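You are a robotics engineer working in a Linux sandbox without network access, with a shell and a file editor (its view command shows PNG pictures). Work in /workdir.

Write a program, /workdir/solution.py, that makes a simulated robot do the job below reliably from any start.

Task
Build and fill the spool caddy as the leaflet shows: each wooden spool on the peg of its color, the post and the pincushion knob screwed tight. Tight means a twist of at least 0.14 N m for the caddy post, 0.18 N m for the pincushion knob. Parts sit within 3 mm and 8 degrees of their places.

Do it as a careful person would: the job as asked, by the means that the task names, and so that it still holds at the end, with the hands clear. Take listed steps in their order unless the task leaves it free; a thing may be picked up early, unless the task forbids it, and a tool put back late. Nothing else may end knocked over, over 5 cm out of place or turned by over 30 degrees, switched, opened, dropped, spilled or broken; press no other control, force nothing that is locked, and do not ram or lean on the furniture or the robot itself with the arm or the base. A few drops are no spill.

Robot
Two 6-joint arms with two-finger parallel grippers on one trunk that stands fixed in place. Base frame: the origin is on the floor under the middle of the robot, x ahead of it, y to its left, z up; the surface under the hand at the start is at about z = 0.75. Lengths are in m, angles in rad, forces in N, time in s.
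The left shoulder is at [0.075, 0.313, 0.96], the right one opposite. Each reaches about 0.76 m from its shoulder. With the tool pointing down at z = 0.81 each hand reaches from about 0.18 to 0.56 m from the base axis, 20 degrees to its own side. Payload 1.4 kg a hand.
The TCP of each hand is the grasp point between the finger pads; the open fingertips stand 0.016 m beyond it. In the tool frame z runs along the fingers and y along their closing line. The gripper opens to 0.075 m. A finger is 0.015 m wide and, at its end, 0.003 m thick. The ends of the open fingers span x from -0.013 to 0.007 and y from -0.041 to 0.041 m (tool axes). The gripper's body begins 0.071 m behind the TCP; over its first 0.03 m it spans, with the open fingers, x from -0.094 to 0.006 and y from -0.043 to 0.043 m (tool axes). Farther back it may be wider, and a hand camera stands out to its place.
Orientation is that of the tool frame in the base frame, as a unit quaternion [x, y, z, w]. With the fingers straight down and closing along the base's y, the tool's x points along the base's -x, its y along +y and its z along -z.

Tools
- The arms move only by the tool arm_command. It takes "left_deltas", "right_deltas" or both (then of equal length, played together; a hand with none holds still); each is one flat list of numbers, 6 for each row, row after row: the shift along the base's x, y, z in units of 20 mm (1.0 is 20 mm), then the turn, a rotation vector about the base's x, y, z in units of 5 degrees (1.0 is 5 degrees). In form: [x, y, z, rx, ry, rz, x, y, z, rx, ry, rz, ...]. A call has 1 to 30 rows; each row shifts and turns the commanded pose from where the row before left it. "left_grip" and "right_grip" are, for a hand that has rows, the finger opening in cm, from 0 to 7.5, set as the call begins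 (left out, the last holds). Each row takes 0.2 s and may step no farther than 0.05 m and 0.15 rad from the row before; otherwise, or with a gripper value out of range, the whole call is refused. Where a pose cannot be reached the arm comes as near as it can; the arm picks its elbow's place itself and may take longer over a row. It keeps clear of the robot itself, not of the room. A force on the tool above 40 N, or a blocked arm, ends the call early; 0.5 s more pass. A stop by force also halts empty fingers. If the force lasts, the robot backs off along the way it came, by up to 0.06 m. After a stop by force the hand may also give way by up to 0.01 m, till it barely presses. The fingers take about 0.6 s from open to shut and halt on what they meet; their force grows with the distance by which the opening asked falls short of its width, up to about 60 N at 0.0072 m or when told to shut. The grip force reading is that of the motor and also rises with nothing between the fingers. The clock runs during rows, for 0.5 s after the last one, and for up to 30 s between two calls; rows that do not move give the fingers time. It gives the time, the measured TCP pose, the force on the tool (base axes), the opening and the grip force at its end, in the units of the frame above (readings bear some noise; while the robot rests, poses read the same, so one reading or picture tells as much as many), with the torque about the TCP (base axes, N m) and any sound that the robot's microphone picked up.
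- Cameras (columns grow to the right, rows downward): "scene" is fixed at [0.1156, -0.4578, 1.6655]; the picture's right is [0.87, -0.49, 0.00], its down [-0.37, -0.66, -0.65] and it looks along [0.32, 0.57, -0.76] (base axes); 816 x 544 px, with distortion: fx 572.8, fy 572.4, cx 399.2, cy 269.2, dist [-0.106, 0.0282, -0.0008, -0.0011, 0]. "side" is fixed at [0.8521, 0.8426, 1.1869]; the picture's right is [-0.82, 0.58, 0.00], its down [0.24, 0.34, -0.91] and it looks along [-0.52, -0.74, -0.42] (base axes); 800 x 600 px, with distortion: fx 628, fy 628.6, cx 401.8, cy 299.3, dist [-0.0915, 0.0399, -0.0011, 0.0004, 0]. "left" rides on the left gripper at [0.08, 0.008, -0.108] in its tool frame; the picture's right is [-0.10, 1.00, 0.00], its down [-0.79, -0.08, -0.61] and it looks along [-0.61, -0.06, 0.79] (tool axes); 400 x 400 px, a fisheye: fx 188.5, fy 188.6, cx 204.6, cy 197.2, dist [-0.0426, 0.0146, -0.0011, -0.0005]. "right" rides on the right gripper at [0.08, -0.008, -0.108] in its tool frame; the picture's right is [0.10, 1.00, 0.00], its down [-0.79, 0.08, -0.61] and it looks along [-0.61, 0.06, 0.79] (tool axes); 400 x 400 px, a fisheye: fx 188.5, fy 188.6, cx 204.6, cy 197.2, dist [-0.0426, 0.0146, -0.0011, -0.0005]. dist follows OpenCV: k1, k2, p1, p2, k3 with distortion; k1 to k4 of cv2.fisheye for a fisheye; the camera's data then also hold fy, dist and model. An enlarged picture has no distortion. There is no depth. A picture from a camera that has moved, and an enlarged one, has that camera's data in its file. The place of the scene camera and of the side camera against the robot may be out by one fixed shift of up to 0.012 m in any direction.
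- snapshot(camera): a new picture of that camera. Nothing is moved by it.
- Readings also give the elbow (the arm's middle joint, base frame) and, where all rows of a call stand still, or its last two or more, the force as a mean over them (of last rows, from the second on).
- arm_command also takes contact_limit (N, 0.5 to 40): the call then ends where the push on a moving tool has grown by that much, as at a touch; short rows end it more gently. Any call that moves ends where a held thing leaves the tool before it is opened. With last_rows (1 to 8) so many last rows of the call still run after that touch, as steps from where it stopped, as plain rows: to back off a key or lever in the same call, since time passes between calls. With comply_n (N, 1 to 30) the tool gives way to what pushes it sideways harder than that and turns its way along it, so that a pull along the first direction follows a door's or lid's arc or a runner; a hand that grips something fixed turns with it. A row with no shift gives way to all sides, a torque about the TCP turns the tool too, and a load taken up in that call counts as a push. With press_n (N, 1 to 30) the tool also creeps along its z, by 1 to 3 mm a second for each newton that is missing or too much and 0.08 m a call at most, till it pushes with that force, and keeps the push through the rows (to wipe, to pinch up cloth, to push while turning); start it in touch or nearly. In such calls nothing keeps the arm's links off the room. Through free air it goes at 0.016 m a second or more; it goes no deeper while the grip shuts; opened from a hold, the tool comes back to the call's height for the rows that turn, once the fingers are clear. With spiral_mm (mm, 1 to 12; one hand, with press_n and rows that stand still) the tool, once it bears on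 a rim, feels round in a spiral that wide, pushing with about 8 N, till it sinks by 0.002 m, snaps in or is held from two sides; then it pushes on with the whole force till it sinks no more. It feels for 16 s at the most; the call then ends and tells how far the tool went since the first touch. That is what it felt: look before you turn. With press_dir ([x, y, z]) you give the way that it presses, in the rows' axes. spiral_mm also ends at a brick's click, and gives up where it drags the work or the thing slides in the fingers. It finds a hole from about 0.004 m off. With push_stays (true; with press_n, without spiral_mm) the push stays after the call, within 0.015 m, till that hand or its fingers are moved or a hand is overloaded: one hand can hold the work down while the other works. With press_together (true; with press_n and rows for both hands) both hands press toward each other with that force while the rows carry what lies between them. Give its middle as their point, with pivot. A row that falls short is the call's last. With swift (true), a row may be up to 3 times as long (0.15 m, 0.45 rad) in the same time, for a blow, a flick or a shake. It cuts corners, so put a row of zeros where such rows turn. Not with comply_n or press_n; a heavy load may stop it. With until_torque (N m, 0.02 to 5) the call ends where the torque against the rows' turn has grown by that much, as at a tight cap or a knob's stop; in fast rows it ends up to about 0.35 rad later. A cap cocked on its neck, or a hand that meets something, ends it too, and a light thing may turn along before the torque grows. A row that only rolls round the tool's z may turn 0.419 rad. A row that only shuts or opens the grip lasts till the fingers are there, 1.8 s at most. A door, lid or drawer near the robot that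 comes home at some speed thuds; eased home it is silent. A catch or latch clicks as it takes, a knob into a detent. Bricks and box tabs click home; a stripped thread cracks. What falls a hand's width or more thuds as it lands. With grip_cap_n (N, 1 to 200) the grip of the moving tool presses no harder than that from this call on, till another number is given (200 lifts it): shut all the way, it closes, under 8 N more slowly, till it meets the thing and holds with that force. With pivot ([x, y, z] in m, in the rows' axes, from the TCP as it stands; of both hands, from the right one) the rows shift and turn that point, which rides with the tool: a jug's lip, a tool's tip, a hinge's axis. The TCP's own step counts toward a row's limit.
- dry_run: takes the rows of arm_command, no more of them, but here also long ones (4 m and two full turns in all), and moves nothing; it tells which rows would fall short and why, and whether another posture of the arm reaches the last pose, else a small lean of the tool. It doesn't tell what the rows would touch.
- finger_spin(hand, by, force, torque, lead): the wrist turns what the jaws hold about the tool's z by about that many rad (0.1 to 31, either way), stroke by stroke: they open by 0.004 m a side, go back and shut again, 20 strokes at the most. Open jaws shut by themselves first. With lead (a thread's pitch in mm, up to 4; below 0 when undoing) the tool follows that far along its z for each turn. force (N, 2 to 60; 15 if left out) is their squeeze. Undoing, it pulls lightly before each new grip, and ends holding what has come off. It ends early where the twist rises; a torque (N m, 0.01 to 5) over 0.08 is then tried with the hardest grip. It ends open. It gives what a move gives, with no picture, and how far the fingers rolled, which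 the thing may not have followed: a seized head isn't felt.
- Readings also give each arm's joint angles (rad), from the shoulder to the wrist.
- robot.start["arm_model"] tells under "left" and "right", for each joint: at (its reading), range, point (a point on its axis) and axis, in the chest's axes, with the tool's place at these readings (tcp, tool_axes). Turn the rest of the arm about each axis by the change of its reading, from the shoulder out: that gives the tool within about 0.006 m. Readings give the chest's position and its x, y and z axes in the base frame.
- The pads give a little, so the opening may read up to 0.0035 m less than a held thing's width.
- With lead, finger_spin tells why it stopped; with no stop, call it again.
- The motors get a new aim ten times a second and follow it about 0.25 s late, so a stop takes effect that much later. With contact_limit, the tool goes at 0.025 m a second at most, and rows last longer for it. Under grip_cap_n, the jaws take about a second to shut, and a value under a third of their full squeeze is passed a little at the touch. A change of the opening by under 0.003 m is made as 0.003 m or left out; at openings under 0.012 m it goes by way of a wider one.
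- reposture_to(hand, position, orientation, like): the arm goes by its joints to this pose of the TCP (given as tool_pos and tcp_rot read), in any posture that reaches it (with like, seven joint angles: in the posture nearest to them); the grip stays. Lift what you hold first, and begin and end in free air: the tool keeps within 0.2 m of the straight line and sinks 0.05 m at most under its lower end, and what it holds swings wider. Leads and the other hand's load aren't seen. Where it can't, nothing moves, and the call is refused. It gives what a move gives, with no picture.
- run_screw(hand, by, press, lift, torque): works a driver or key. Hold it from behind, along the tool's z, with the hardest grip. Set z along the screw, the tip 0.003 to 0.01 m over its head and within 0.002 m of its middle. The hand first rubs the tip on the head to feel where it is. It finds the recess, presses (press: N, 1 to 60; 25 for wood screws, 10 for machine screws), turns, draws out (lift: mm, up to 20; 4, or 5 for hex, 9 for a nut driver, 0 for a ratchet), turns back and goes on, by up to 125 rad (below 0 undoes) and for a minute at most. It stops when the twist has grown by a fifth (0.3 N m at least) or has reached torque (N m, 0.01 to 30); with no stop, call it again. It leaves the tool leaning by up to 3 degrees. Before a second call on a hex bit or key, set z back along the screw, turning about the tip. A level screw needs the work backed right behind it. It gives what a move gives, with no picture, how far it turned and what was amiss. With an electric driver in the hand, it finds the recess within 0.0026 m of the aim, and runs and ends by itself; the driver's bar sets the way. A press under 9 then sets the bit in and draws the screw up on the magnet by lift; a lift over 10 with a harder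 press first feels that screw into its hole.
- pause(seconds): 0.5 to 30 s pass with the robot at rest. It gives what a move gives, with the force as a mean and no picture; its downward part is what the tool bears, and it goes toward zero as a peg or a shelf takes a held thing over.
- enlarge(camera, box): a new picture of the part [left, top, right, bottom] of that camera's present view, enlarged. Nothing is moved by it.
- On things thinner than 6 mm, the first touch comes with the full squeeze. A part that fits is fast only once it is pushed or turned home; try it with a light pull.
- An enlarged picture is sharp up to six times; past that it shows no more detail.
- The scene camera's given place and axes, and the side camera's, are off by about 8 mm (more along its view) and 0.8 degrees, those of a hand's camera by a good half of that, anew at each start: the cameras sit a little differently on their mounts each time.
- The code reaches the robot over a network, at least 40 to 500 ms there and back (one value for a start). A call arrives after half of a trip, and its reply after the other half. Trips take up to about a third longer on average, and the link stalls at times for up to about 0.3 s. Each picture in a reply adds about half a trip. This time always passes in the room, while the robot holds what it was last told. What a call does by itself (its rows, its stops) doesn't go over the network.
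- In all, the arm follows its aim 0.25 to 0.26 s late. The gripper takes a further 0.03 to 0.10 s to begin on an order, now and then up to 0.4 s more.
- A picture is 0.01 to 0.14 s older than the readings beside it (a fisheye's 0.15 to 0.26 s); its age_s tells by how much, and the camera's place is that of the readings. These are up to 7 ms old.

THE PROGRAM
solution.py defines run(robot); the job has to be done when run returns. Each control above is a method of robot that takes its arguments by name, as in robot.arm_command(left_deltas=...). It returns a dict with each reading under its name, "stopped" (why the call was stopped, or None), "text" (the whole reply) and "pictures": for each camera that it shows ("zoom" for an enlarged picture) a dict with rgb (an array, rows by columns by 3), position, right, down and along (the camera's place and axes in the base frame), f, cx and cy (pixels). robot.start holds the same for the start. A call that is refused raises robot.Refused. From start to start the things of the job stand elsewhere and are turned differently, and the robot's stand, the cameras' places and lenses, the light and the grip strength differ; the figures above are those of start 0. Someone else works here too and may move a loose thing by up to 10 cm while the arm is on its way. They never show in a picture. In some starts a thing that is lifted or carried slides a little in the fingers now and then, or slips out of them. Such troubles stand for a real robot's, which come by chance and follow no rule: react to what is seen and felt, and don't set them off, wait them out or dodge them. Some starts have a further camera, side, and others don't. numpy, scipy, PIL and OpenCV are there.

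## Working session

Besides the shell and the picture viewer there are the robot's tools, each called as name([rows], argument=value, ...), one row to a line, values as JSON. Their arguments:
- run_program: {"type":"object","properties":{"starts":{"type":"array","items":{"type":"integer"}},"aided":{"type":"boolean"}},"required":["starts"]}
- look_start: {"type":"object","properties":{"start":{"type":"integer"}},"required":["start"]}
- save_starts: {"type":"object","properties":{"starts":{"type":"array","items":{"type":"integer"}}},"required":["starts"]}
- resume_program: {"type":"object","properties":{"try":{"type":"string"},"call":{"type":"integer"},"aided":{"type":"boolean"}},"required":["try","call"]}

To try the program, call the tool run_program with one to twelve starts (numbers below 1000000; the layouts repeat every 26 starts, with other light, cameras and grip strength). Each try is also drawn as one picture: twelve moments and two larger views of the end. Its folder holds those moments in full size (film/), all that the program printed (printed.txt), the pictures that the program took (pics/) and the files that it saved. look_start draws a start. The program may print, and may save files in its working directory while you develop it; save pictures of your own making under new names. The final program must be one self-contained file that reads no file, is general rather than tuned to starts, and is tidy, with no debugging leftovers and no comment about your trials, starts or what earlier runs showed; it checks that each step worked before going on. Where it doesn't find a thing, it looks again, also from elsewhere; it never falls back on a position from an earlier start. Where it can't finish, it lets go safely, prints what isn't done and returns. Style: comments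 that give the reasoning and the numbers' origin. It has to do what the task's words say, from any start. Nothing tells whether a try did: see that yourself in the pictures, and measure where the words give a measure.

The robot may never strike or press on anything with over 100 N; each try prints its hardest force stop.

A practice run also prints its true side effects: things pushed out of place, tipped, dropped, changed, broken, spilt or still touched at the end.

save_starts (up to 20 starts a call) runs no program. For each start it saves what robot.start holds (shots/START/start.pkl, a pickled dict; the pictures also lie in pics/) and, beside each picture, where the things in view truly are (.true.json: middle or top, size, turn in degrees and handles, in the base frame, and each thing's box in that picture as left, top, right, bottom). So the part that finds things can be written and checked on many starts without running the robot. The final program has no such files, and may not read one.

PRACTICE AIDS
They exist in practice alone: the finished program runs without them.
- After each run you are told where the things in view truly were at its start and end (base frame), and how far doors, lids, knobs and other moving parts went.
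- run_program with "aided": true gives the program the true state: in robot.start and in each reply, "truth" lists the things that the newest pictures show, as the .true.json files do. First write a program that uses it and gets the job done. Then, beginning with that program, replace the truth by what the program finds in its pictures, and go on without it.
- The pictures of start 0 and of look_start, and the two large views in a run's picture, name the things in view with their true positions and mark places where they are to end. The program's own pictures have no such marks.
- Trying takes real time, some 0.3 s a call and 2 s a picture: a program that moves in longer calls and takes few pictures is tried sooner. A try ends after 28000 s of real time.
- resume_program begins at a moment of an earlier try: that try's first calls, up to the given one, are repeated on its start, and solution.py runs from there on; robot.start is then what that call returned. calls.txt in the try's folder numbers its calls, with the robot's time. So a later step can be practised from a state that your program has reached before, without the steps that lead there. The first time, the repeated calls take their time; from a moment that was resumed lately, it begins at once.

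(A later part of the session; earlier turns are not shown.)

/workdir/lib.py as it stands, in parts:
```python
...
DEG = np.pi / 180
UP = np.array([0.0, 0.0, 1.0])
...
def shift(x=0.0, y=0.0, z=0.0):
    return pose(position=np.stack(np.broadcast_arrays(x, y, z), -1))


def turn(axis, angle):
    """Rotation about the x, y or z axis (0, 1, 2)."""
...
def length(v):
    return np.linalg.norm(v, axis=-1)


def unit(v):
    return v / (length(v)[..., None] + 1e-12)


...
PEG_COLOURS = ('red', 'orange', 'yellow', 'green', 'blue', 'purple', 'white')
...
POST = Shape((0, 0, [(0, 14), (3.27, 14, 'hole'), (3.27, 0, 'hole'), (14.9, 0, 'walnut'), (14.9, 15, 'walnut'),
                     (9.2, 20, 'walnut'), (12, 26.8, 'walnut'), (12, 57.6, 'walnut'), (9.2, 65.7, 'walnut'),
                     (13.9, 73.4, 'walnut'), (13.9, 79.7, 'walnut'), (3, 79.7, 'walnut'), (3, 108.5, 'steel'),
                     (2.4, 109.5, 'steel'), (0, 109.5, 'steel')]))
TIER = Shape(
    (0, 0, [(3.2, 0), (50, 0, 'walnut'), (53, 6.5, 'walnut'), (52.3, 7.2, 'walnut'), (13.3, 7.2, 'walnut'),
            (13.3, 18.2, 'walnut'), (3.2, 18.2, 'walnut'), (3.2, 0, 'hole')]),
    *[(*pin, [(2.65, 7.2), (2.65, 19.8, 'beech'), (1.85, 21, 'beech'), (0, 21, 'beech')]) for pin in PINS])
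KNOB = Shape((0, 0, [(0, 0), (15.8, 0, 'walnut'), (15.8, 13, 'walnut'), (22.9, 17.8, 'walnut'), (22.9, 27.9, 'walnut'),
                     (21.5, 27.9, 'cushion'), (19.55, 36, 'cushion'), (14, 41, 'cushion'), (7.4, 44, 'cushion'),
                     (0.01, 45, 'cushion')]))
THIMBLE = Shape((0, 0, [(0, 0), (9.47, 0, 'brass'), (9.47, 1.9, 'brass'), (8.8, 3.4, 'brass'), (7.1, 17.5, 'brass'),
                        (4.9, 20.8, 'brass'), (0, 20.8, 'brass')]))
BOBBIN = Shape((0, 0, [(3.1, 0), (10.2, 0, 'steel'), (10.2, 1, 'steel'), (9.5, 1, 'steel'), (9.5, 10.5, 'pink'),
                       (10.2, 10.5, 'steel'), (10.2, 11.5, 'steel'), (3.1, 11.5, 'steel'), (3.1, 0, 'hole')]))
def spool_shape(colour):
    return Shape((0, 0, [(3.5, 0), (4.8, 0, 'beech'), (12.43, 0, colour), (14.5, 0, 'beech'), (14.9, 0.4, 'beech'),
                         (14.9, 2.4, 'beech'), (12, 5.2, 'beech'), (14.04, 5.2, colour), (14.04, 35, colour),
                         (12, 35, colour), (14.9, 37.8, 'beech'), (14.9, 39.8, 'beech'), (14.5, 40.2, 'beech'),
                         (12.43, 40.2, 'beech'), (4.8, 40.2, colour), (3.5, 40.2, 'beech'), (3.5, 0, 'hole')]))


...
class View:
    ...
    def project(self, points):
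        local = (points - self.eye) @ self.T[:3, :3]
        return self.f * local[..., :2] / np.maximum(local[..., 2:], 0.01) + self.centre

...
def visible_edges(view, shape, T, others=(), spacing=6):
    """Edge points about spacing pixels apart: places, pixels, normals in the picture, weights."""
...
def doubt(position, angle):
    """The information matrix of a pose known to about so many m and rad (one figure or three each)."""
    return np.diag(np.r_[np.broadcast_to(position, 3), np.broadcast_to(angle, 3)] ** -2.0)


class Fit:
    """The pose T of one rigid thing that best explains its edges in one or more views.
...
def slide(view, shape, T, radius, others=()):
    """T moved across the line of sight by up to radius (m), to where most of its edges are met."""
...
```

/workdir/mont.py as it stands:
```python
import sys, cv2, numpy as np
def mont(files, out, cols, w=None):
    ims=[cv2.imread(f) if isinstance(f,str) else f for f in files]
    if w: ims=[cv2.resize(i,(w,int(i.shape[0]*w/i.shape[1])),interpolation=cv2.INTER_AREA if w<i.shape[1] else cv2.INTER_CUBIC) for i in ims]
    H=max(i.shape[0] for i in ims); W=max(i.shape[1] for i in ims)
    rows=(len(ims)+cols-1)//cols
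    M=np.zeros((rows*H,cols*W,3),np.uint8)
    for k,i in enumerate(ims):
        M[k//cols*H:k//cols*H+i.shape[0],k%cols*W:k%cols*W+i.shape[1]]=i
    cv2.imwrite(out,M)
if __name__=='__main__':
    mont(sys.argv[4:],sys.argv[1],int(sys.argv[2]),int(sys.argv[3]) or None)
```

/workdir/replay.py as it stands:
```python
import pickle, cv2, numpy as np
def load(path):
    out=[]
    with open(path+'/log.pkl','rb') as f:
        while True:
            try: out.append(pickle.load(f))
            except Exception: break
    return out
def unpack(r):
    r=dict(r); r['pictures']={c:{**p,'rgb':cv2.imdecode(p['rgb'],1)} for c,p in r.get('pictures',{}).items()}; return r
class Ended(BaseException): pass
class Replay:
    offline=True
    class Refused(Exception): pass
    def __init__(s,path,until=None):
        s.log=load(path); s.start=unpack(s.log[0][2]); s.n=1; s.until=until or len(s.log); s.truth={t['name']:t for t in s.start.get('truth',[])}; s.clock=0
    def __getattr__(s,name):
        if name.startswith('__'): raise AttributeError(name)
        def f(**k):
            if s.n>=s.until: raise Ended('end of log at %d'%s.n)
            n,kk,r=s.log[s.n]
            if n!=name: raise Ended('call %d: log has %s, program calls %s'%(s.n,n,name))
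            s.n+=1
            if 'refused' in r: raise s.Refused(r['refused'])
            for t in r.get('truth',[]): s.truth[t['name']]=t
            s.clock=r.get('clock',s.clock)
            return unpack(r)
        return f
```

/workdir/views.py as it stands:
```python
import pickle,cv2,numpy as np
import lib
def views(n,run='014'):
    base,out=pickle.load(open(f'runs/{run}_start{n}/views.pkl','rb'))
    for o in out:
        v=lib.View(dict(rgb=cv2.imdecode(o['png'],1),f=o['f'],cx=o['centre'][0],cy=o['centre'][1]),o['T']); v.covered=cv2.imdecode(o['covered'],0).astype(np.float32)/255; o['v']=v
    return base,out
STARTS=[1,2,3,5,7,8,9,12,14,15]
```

View /workdir/v/a.png

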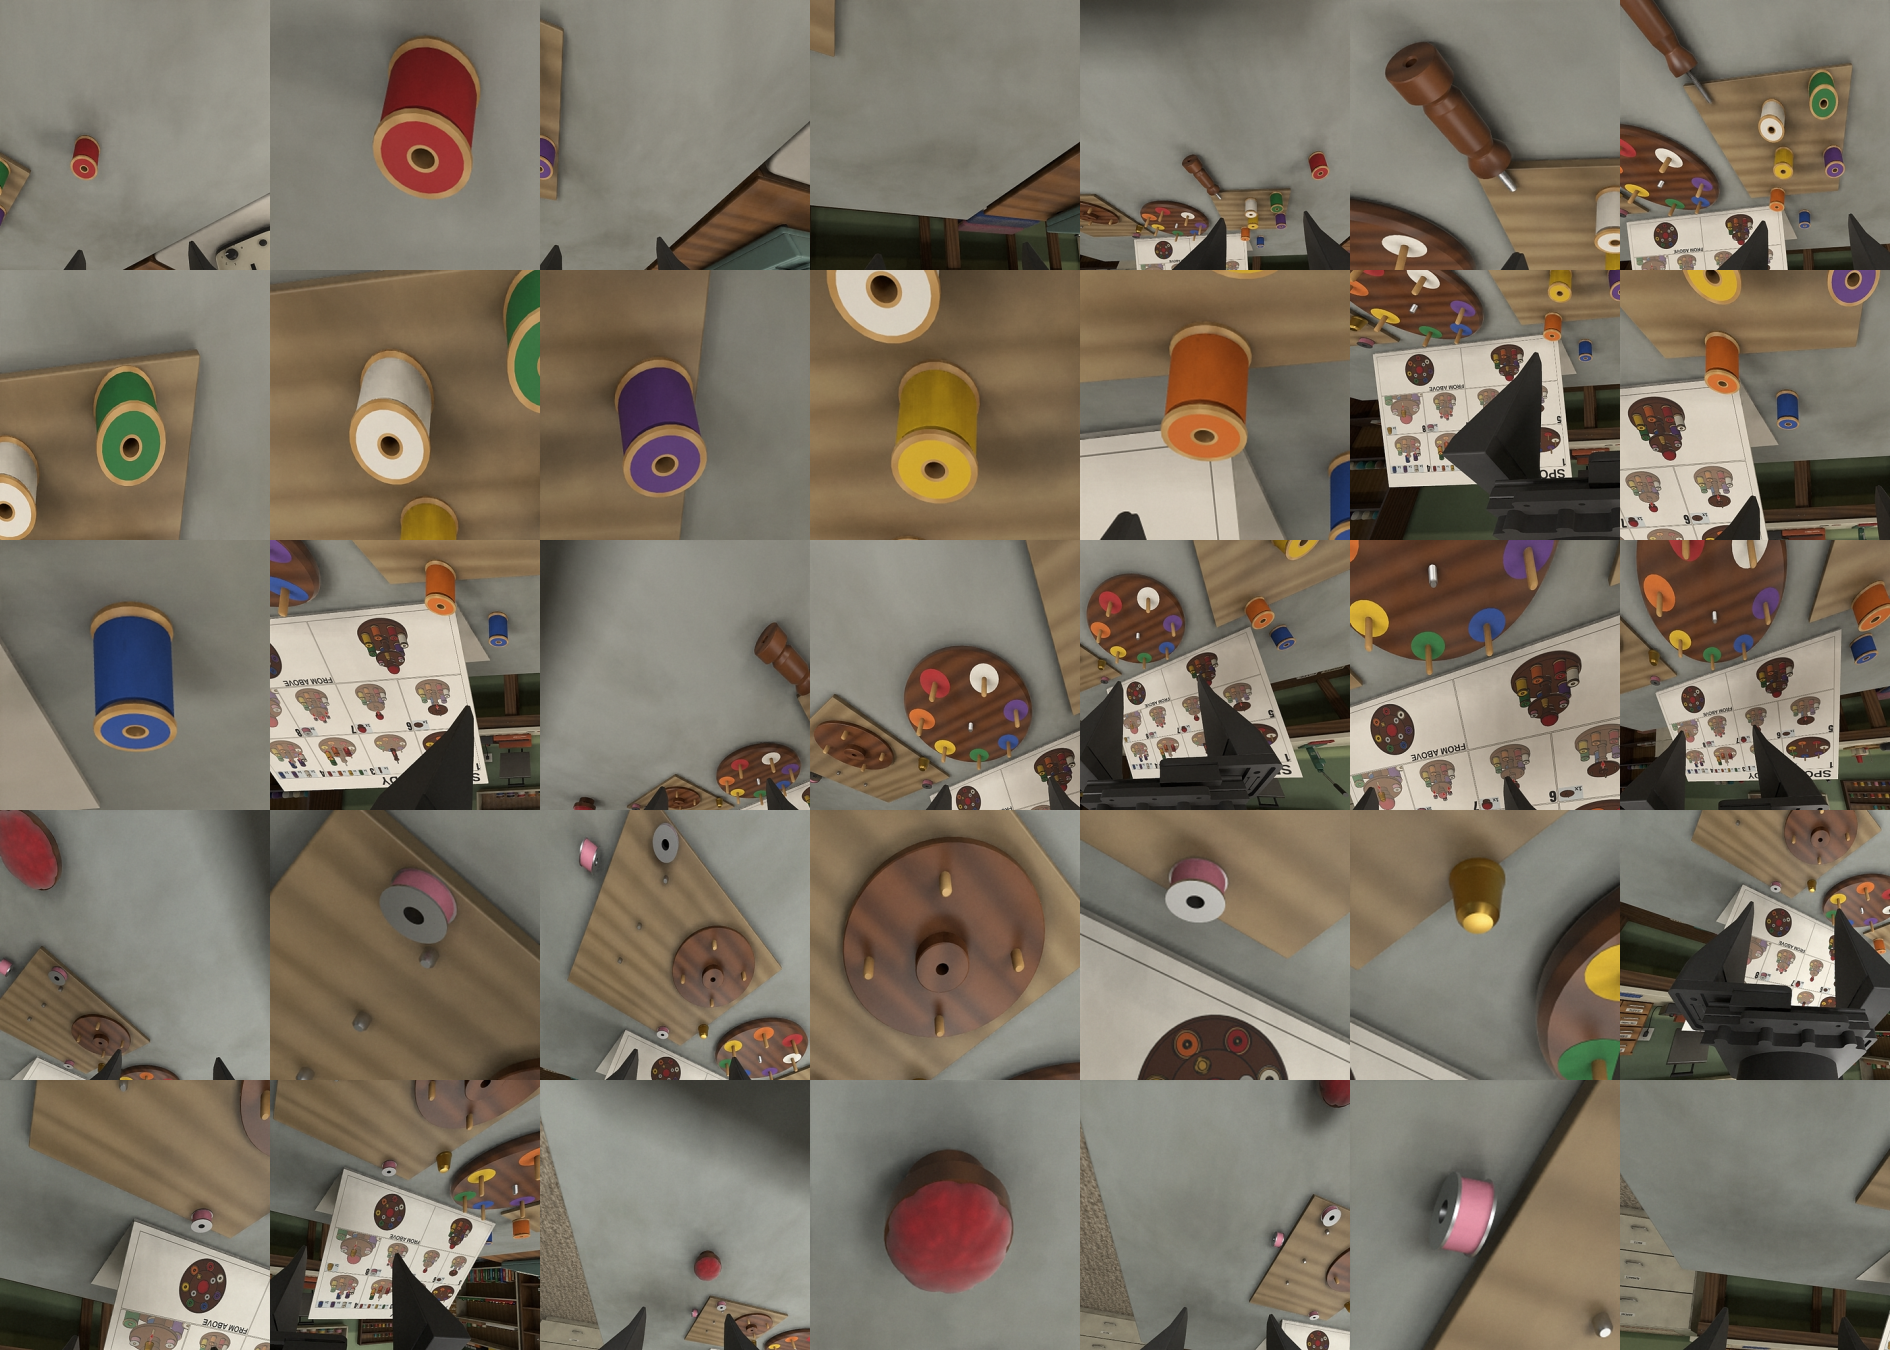

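```bash
cd /workdir && cat > lab.py <<'E'
import os,sys,pickle,time
from views import *
from lib import *
np.set_printoptions(precision=2,suppress=True,linewidth=200)
SH={c+' wooden spool':spool_shape(c) for c in PEG_COLOURS}
SH.update({'caddy post':POST,'upper caddy tier':TIER,'pincushion knob':KNOB,'brass thimble':THIMBLE,'pink-wound steel bobbin':BOBBIN})
def fit_truth(v,t,off):
    sh=SH[t['name']]; c=np.array(t['centre'])+off
    if t['tilt']<5: Ts=[shift(*c)@turn(2,a)@shift(z=-sh.height/2) for a in (np.radians([0,22,45,67]) if sh is TIER else [0])]
    else: Ts=[shift(*c)@turn(2,a)@turn(1,t['tilt']*DEG)@shift(z=-sh.height/2) for a in np.arange(0,360,15)*DEG]
    fs=[Fit([(v,sh)],slide(v,sh,T,0.012),doubt(0.006,0.15 if t['tilt']>5 else (0.01,0.01,0.2))) for T in Ts]
    return max(fs,key=lambda f:f.support*(f.seen>20))
if __name__=='__main__':
  for n in map(int,sys.argv[1:]):
    base,out=views(n); tb=[t for o in out for t in o.get('truth',[]) if t['name']=='caddy base'][0]
    off=base[:3,3]+0.025*UP-tb['centre']; res={}
    for i,o in enumerate(out):
        if o['kind']=='close':
            f=fit_truth(o['v'],o['thing'],off); sh=SH[o['thing']['name']]
            res[i]=(f.T,f.support,f.seen)
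            d=(f.T[:3,3]+f.T[:3,2]*sh.height/2-o['thing']['centre']-off)*1000
            if f.support<0.5 or length(d)>6: print(n,i,o['cam'],o['thing']['name'],o['thing']['tilt'],'%.2f %d'%(f.support,f.seen),d)
    pickle.dump((off,res),open(f'runs/014_start{n}/fits.pkl','wb'))
E
(python3 lab.py 1 2 3 5 7 > l1.txt &  python3 lab.py 8 9 12 14 15 > l2.txt; wait; cat l1.txt l2.txt); python3 - <<'E'
import os,sys; os.chdir('/workdir'); sys.path.insert(0,'.')
from replay import *
L=load('runs/014_start8')
print([(n,list(r.get('pictures',{}))) for n,k,r in L[:8]])
E
```

```text
1 4 scene caddy post 91 0.17 252 [-2.74  0.05 -4.72]
1 19 scene upper caddy tier 0 0.50 414 [-7.12  4.74 -8.84]
1 20 scene pink-wound steel bobbin 0 0.48 248 [-4.54  1.97 -4.53]
1 21 scene pink-wound steel bobbin 0 0.48 253 [-3.84  1.63 -3.98]
1 23 scene brass thimble 0 0.72 134 [ 1.07 -2.66  6.9 ]
1 25 scene pincushion knob 0 0.38 341 [-0.12  0.6   2.07]
1 27 scene pink-wound steel bobbin 0 0.48 244 [-5.2   1.45 -4.46]
1 60 right pincushion knob 0 0.49 210 [-2.46 -1.61  2.7 ]
2 19 scene upper caddy tier 0 0.64 355 [-7.44 -0.67 -9.68]
2 20 scene pink-wound steel bobbin 0 0.51 216 [-4.33 -0.52 -5.11]
2 22 scene pincushion knob 0 0.39 295 [1.37 0.4  3.65]
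2 26 scene pink-wound steel bobbin 0 0.46 207 [-4.79 -0.74 -4.64]
2 55 right pincushion knob 0 0.50 234 [-1.88 -1.25  0.87]
2 61 right pink-wound steel bobbin 0 0.50 123 [-3.72 -0.29  1.62]
3 3 scene caddy post 91 0.14 208 [-8.89 -3.31  7.93]
3 8 scene white wooden spool 0 0.53 422 [-6.14  0.48 -6.63]
3 18 scene pink-wound steel bobbin 0 0.57 193 [-7.22 -2.48 -7.2 ]
3 20 scene upper caddy tier 0 0.44 380 [-7.95 -4.7  -8.88]
3 21 scene pink-wound steel bobbin 0 0.47 197 [-5.13 -4.13 -6.25]
3 22 scene pink-wound steel bobbin 0 0.43 204 [-4.84 -3.56 -6.02]
3 26 scene pincushion knob 0 0.39 350 [0.73 1.36 1.51]
3 32 left caddy post 91 0.29 164 [ 0.23 -0.58 -0.85]
3 54 right pink-wound steel bobbin 0 0.49 104 [-0.93 -0.03  0.35]
3 61 right pincushion knob 0 0.46 185 [-1.72 -0.17  1.5 ]
5 12 scene caddy post 91 0.27 233 [11.7   6.3  -4.96]
5 19 scene upper caddy tier 0 0.44 398 [ 0.76  1.18 -0.92]
5 20 scene pink-wound steel bobbin 0 0.65 257 [ 4.12 -3.35  5.  ]
5 22 scene pink-wound steel bobbin 0 0.44 257 [ 1.05  1.38 -1.41]
5 27 scene pincushion knob 0 0.45 314 [ 2.54 -1.06  2.43]
5 55 right pink-wound steel bobbin 0 0.44 119 [ 3.08  2.15 -1.85]
5 62 right pincushion knob 0 0.44 178 [1.89 0.01 0.68]
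7 15 scene brass thimble 0 0.98 111 [ 3.54 -4.61  2.74]
7 20 scene upper caddy tier 0 0.49 383 [-5.67  5.41 -7.59]
7 21 scene pink-wound steel bobbin 0 0.59 285 [ 7.18 -3.01  4.8 ]
7 22 scene pink-wound steel bobbin 0 0.57 295 [ 6.37 -2.76  4.64]
7 49 right pink-wound steel bobbin 0 0.00 0 [0. 0. 0.]
7 56 right pink-wound steel bobbin 90 0.00 0 [0. 0. 0.]
8 18 scene pink-wound steel bobbin 0 0.32 215 [-2.2  -2.47 -1.79]
8 21 scene pink-wound steel bobbin 0 0.37 253 [ 0.04 -0.45 -0.35]
8 22 scene brass thimble 0 0.82 129 [4.47 4.36 4.54]
8 25 scene pincushion knob 0 0.46 330 [-0.48 -0.1   0.21]
8 60 right pincushion knob 0 0.43 198 [-0.87 -1.14  1.13]
8 62 right pink-wound steel bobbin 90 0.47 144 [ 1.69 -0.22 -3.11]
9 10 scene caddy post 91 0.19 255 [-0.78 -2.49 -1.56]
9 21 scene pink-wound steel bobbin 0 0.49 210 [-5.33 -5.83 -6.27]
9 22 scene pink-wound steel bobbin 0 0.45 216 [-5.75 -6.24 -7.01]
9 24 scene pincushion knob 0 0.42 375 [1.14 2.23 1.49]
9 26 scene brass thimble 0 0.89 97 [5.19 2.23 2.4 ]
9 39 left caddy post 91 0.22 158 [-0.54  1.19 -3.97]
12 10 scene caddy post 91 0.31 227 [-0.05  4.11 -1.05]
12 13 scene orange wooden spool 0 0.82 442 [ 1.09 -5.65  1.75]
12 17 scene pink-wound steel bobbin 0 0.44 250 [ 1.49  9.95 -6.79]
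12 20 scene brass thimble 0 0.85 144 [ 3.91 -5.79  4.55]
12 21 scene pincushion knob 0 0.41 393 [ 2.98 -2.64  1.85]
14 5 scene caddy post 91 0.23 254 [-5.34  2.73 -1.51]
14 21 scene pink-wound steel bobbin 0 0.64 220 [-0.04 -2.27  6.33]
14 22 scene brass thimble 0 0.53 129 [-1.6  -2.15  6.18]
14 24 scene pincushion knob 0 0.31 351 [2.26 1.79 1.07]
14 27 scene pink-wound steel bobbin 0 0.01 207 [ 8.38 -9.04 -2.45]
14 30 left blue wooden spool 0 0.92 202 [-6.62 -3.49  0.43]
14 32 left green wooden spool 90 0.87 155 [-6.6   1.14 -0.89]
14 33 left orange wooden spool 0 0.80 212 [-6.06  0.97 -1.7 ]
14 34 left caddy post 91 0.27 129 [-7.58  3.62 -1.12]
15 8 scene white wooden spool 0 0.40 401 [ 3.56 -3.32 -6.58]
15 11 scene blue wooden spool 0 0.01 426 [12.51  1.96  3.13]
15 20 scene pink-wound steel bobbin 0 0.46 211 [-1.69  3.27  2.32]
15 24 scene pincushion knob 0 0.35 366 [-1.04  0.29  1.36]
15 26 scene brass thimble 0 0.88 100 [-1.95  4.84  3.03]
15 33 left caddy post 84 0.23 134 [ -4.31 -12.84  -0.24]
15 52 right upper caddy tier 0 0.46 281 [ 1.94  1.59 -2.47]
15 58 right pincushion knob 0 0.43 185 [0.74 0.33 0.93]
[('start', ['scene', 'right', 'left', 'side']), ('arm_command', []), ('arm_command', []), ('enlarge', ['zoom']), ('arm_command', []), ('enlarge', ['zoom']), ('arm_command', []), ('enlarge', ['zoom'])]
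```

```bash
cd /workdir && cat > show.py <<'E'
from lab import *
from mont import mont
def draw(view, items, k=2):
    im = cv2.resize(view.rgb[..., ::-1], None, fx=k, fy=k, interpolation=cv2.INTER_CUBIC)
    for shape, T in items:
        for u in visible_edges(view, shape, T, [i for i in items if i[1] is not T and hasattr(i[0], 'cast')], 5)[1]:
            cv2.circle(im, tuple(np.round(((u + 0.5) * k - 0.5) * 16).astype(int).tolist()), 14, (255, 255, 0), -1, cv2.LINE_AA, 4)
    return im
def crop(view,sh,T,k=2,size=480):
    im=draw(view,[(sh,T)],k); c=view.project(T[:3,3]+T[:3,2]*sh.height/2)*k; r=max(sh.radius,sh.height/2)*1.45*view.f/length(T[:3,3]-view.eye)*k
    M=np.array([[size/2/r,0,size/2-c[0]*size/2/r],[0,size/2/r,size/2-c[1]*size/2/r]]); return cv2.warpAffine(im,M,(size,size),flags=cv2.INTER_AREA)
E
python3 - <<'E'
import os,sys; os.chdir('/workdir'); sys.path.insert(0,'.')
from show import *
ims=[]
for n,i in ((1,4),(3,32),(9,39),(14,34),(1,19),(15,52),(1,20),(2,61),(1,25),(15,58),(8,62),(8,22)):
    b,o=views(n); off,res=pickle.load(open(f'runs/014_start{n}/fits.pkl','rb'))
    ims.append(crop(o[i]['v'],SH[o[i]['thing']['name']],res[i][0]))
mont(ims,'v/a.png',4)
E
```

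```text
(no output)
```

View /workdir/v/a.png

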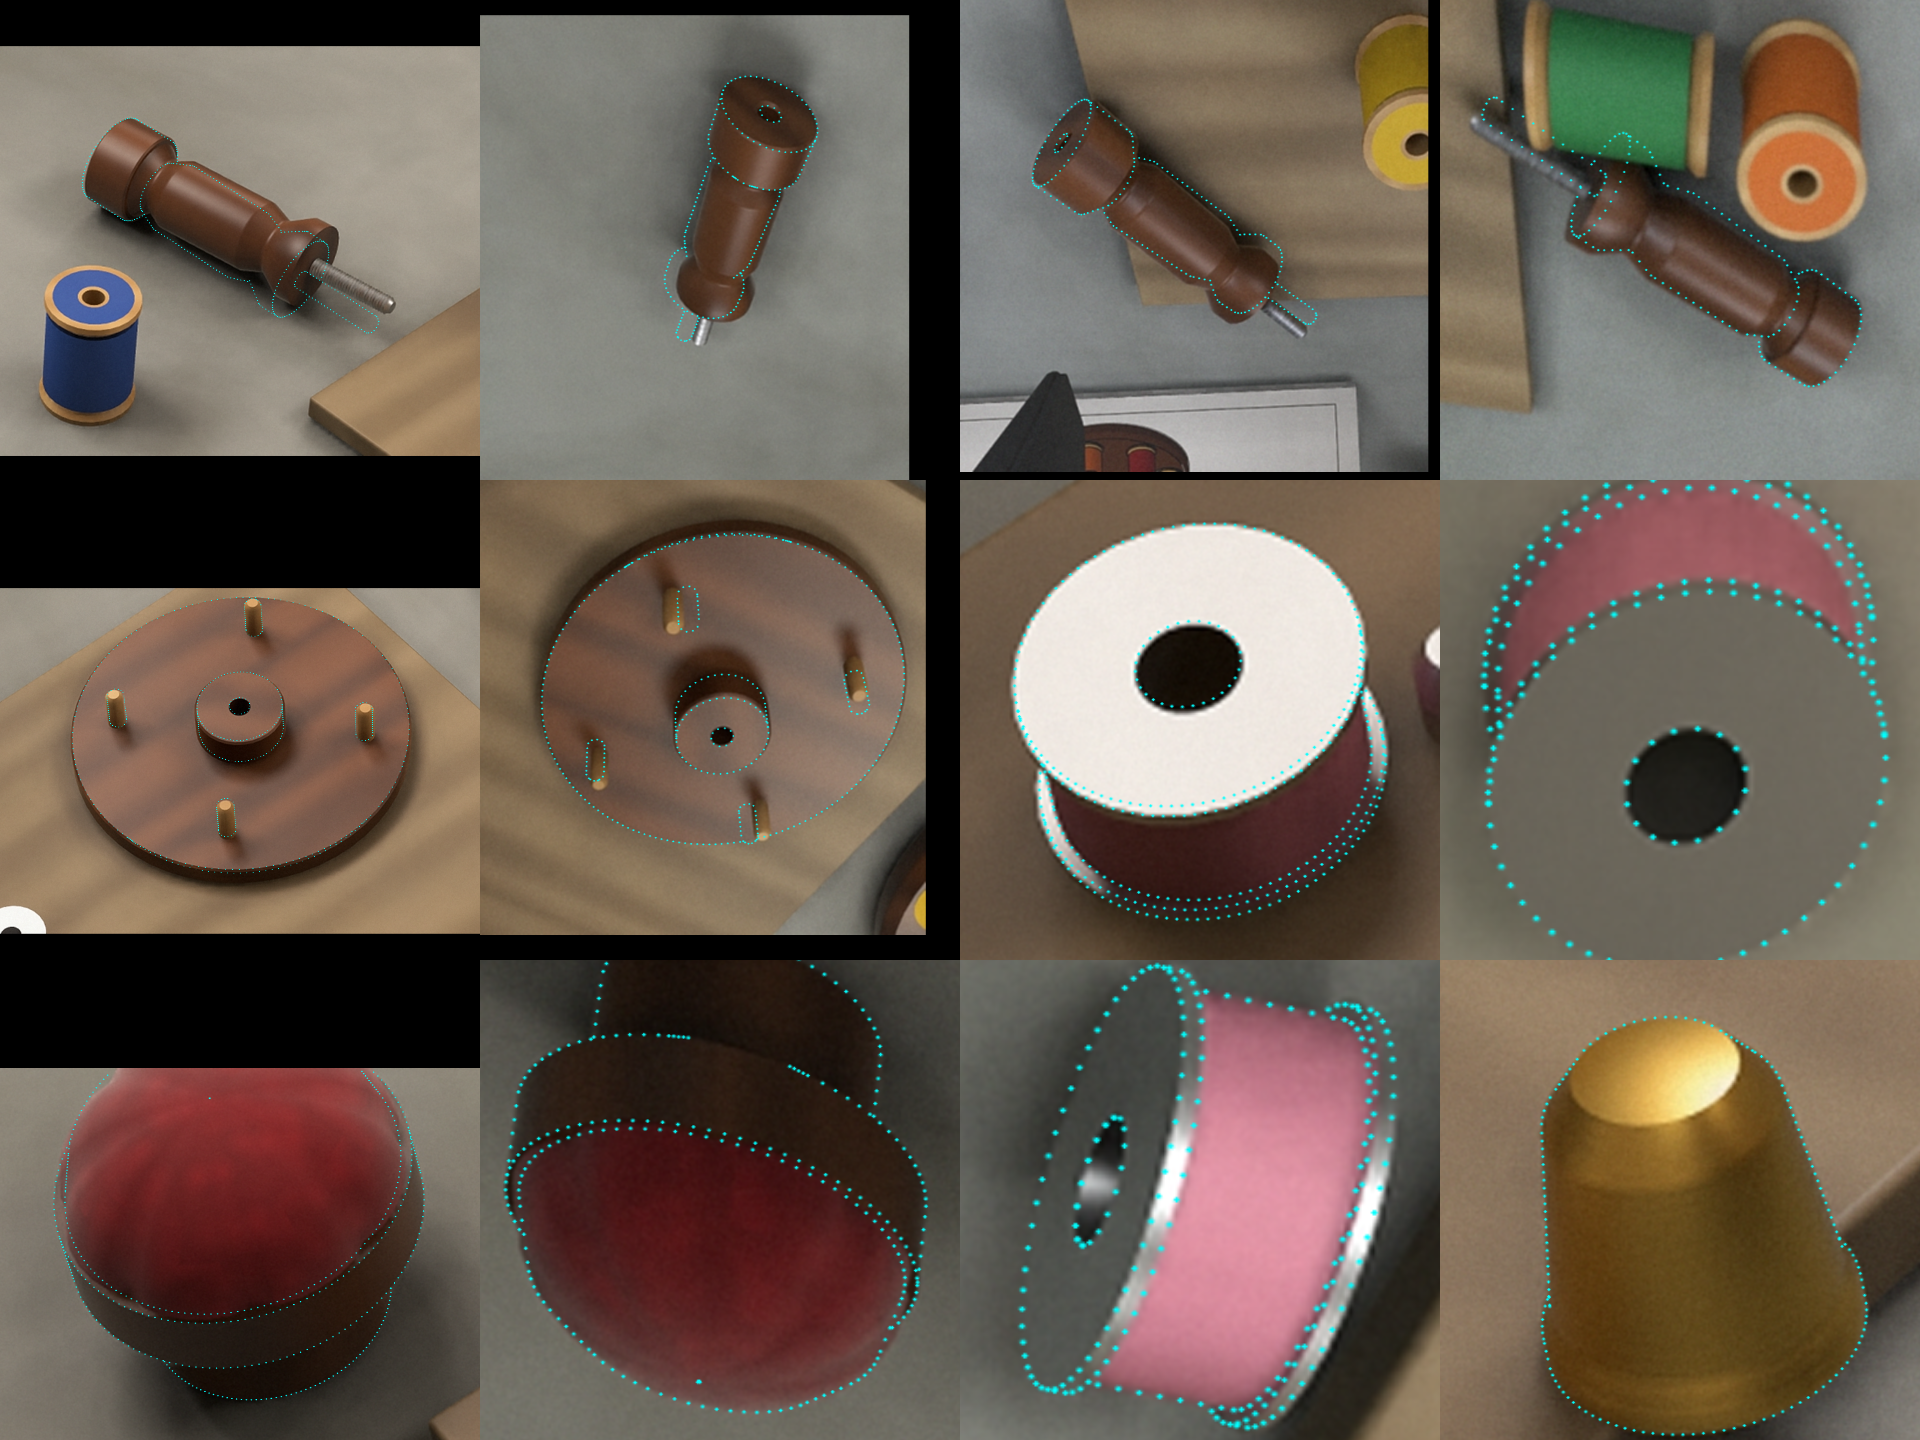

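```bash
cd /workdir && python3 - <<'E'
import os,sys; os.chdir('/workdir'); sys.path.insert(0,'.')
from show import *
ims=[]
def gam(im): return (255*(im/255.)**0.6).astype(np.uint8)
for name,want in (('upper caddy tier',4),('pincushion knob',4),('pink-wound steel bobbin',4)):
    c=[]
    for n in STARTS:
        b,o=views(n); off,res=pickle.load(open(f'runs/014_start{n}/fits.pkl','rb'))
        for i,x in enumerate(o):
            if x['kind']=='close' and x['thing']['name']==name and res[i][1]>0.3:
                v=x['v']; d=v.eye-res[i][0][:3,3]; c.append((abs(unit(d)@res[i][0][:3,2])-0.00003*v.f/length(d),n,i,v,res[i][0]))
    c.sort(key=lambda k:k[0])
    for s,n,i,v,T in c[:want]:
        sh=SH[name]; size=480; p=v.project(T[:3,3]+T[:3,2]*sh.height/2); r=max(sh.radius,sh.height/2)*1.4*v.f/length(T[:3,3]-v.eye)
        M=np.array([[size/2/r,0,size/2-p[0]*size/2/r],[0,size/2/r,size/2-p[1]*size/2/r]]); ims.append(gam(cv2.warpAffine(v.rgb[...,::-1],M,(size,size),flags=cv2.INTER_CUBIC))); print(name,n,i,round(s,2))
mont(ims,'v/a.png',4)
E
```

```text
upper caddy tier 8 20 0.48
upper caddy tier 9 20 0.52
upper caddy tier 15 19 0.54
upper caddy tier 7 20 0.55
pincushion knob 8 25 0.34
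pincushion knob 9 58 0.38
pincushion knob 15 24 0.43
pincushion knob 15 58 0.45
pink-wound steel bobbin 7 26 0.01
pink-wound steel bobbin 8 62 0.17
pink-wound steel bobbin 12 24 0.21
pink-wound steel bobbin 8 18 0.34
```

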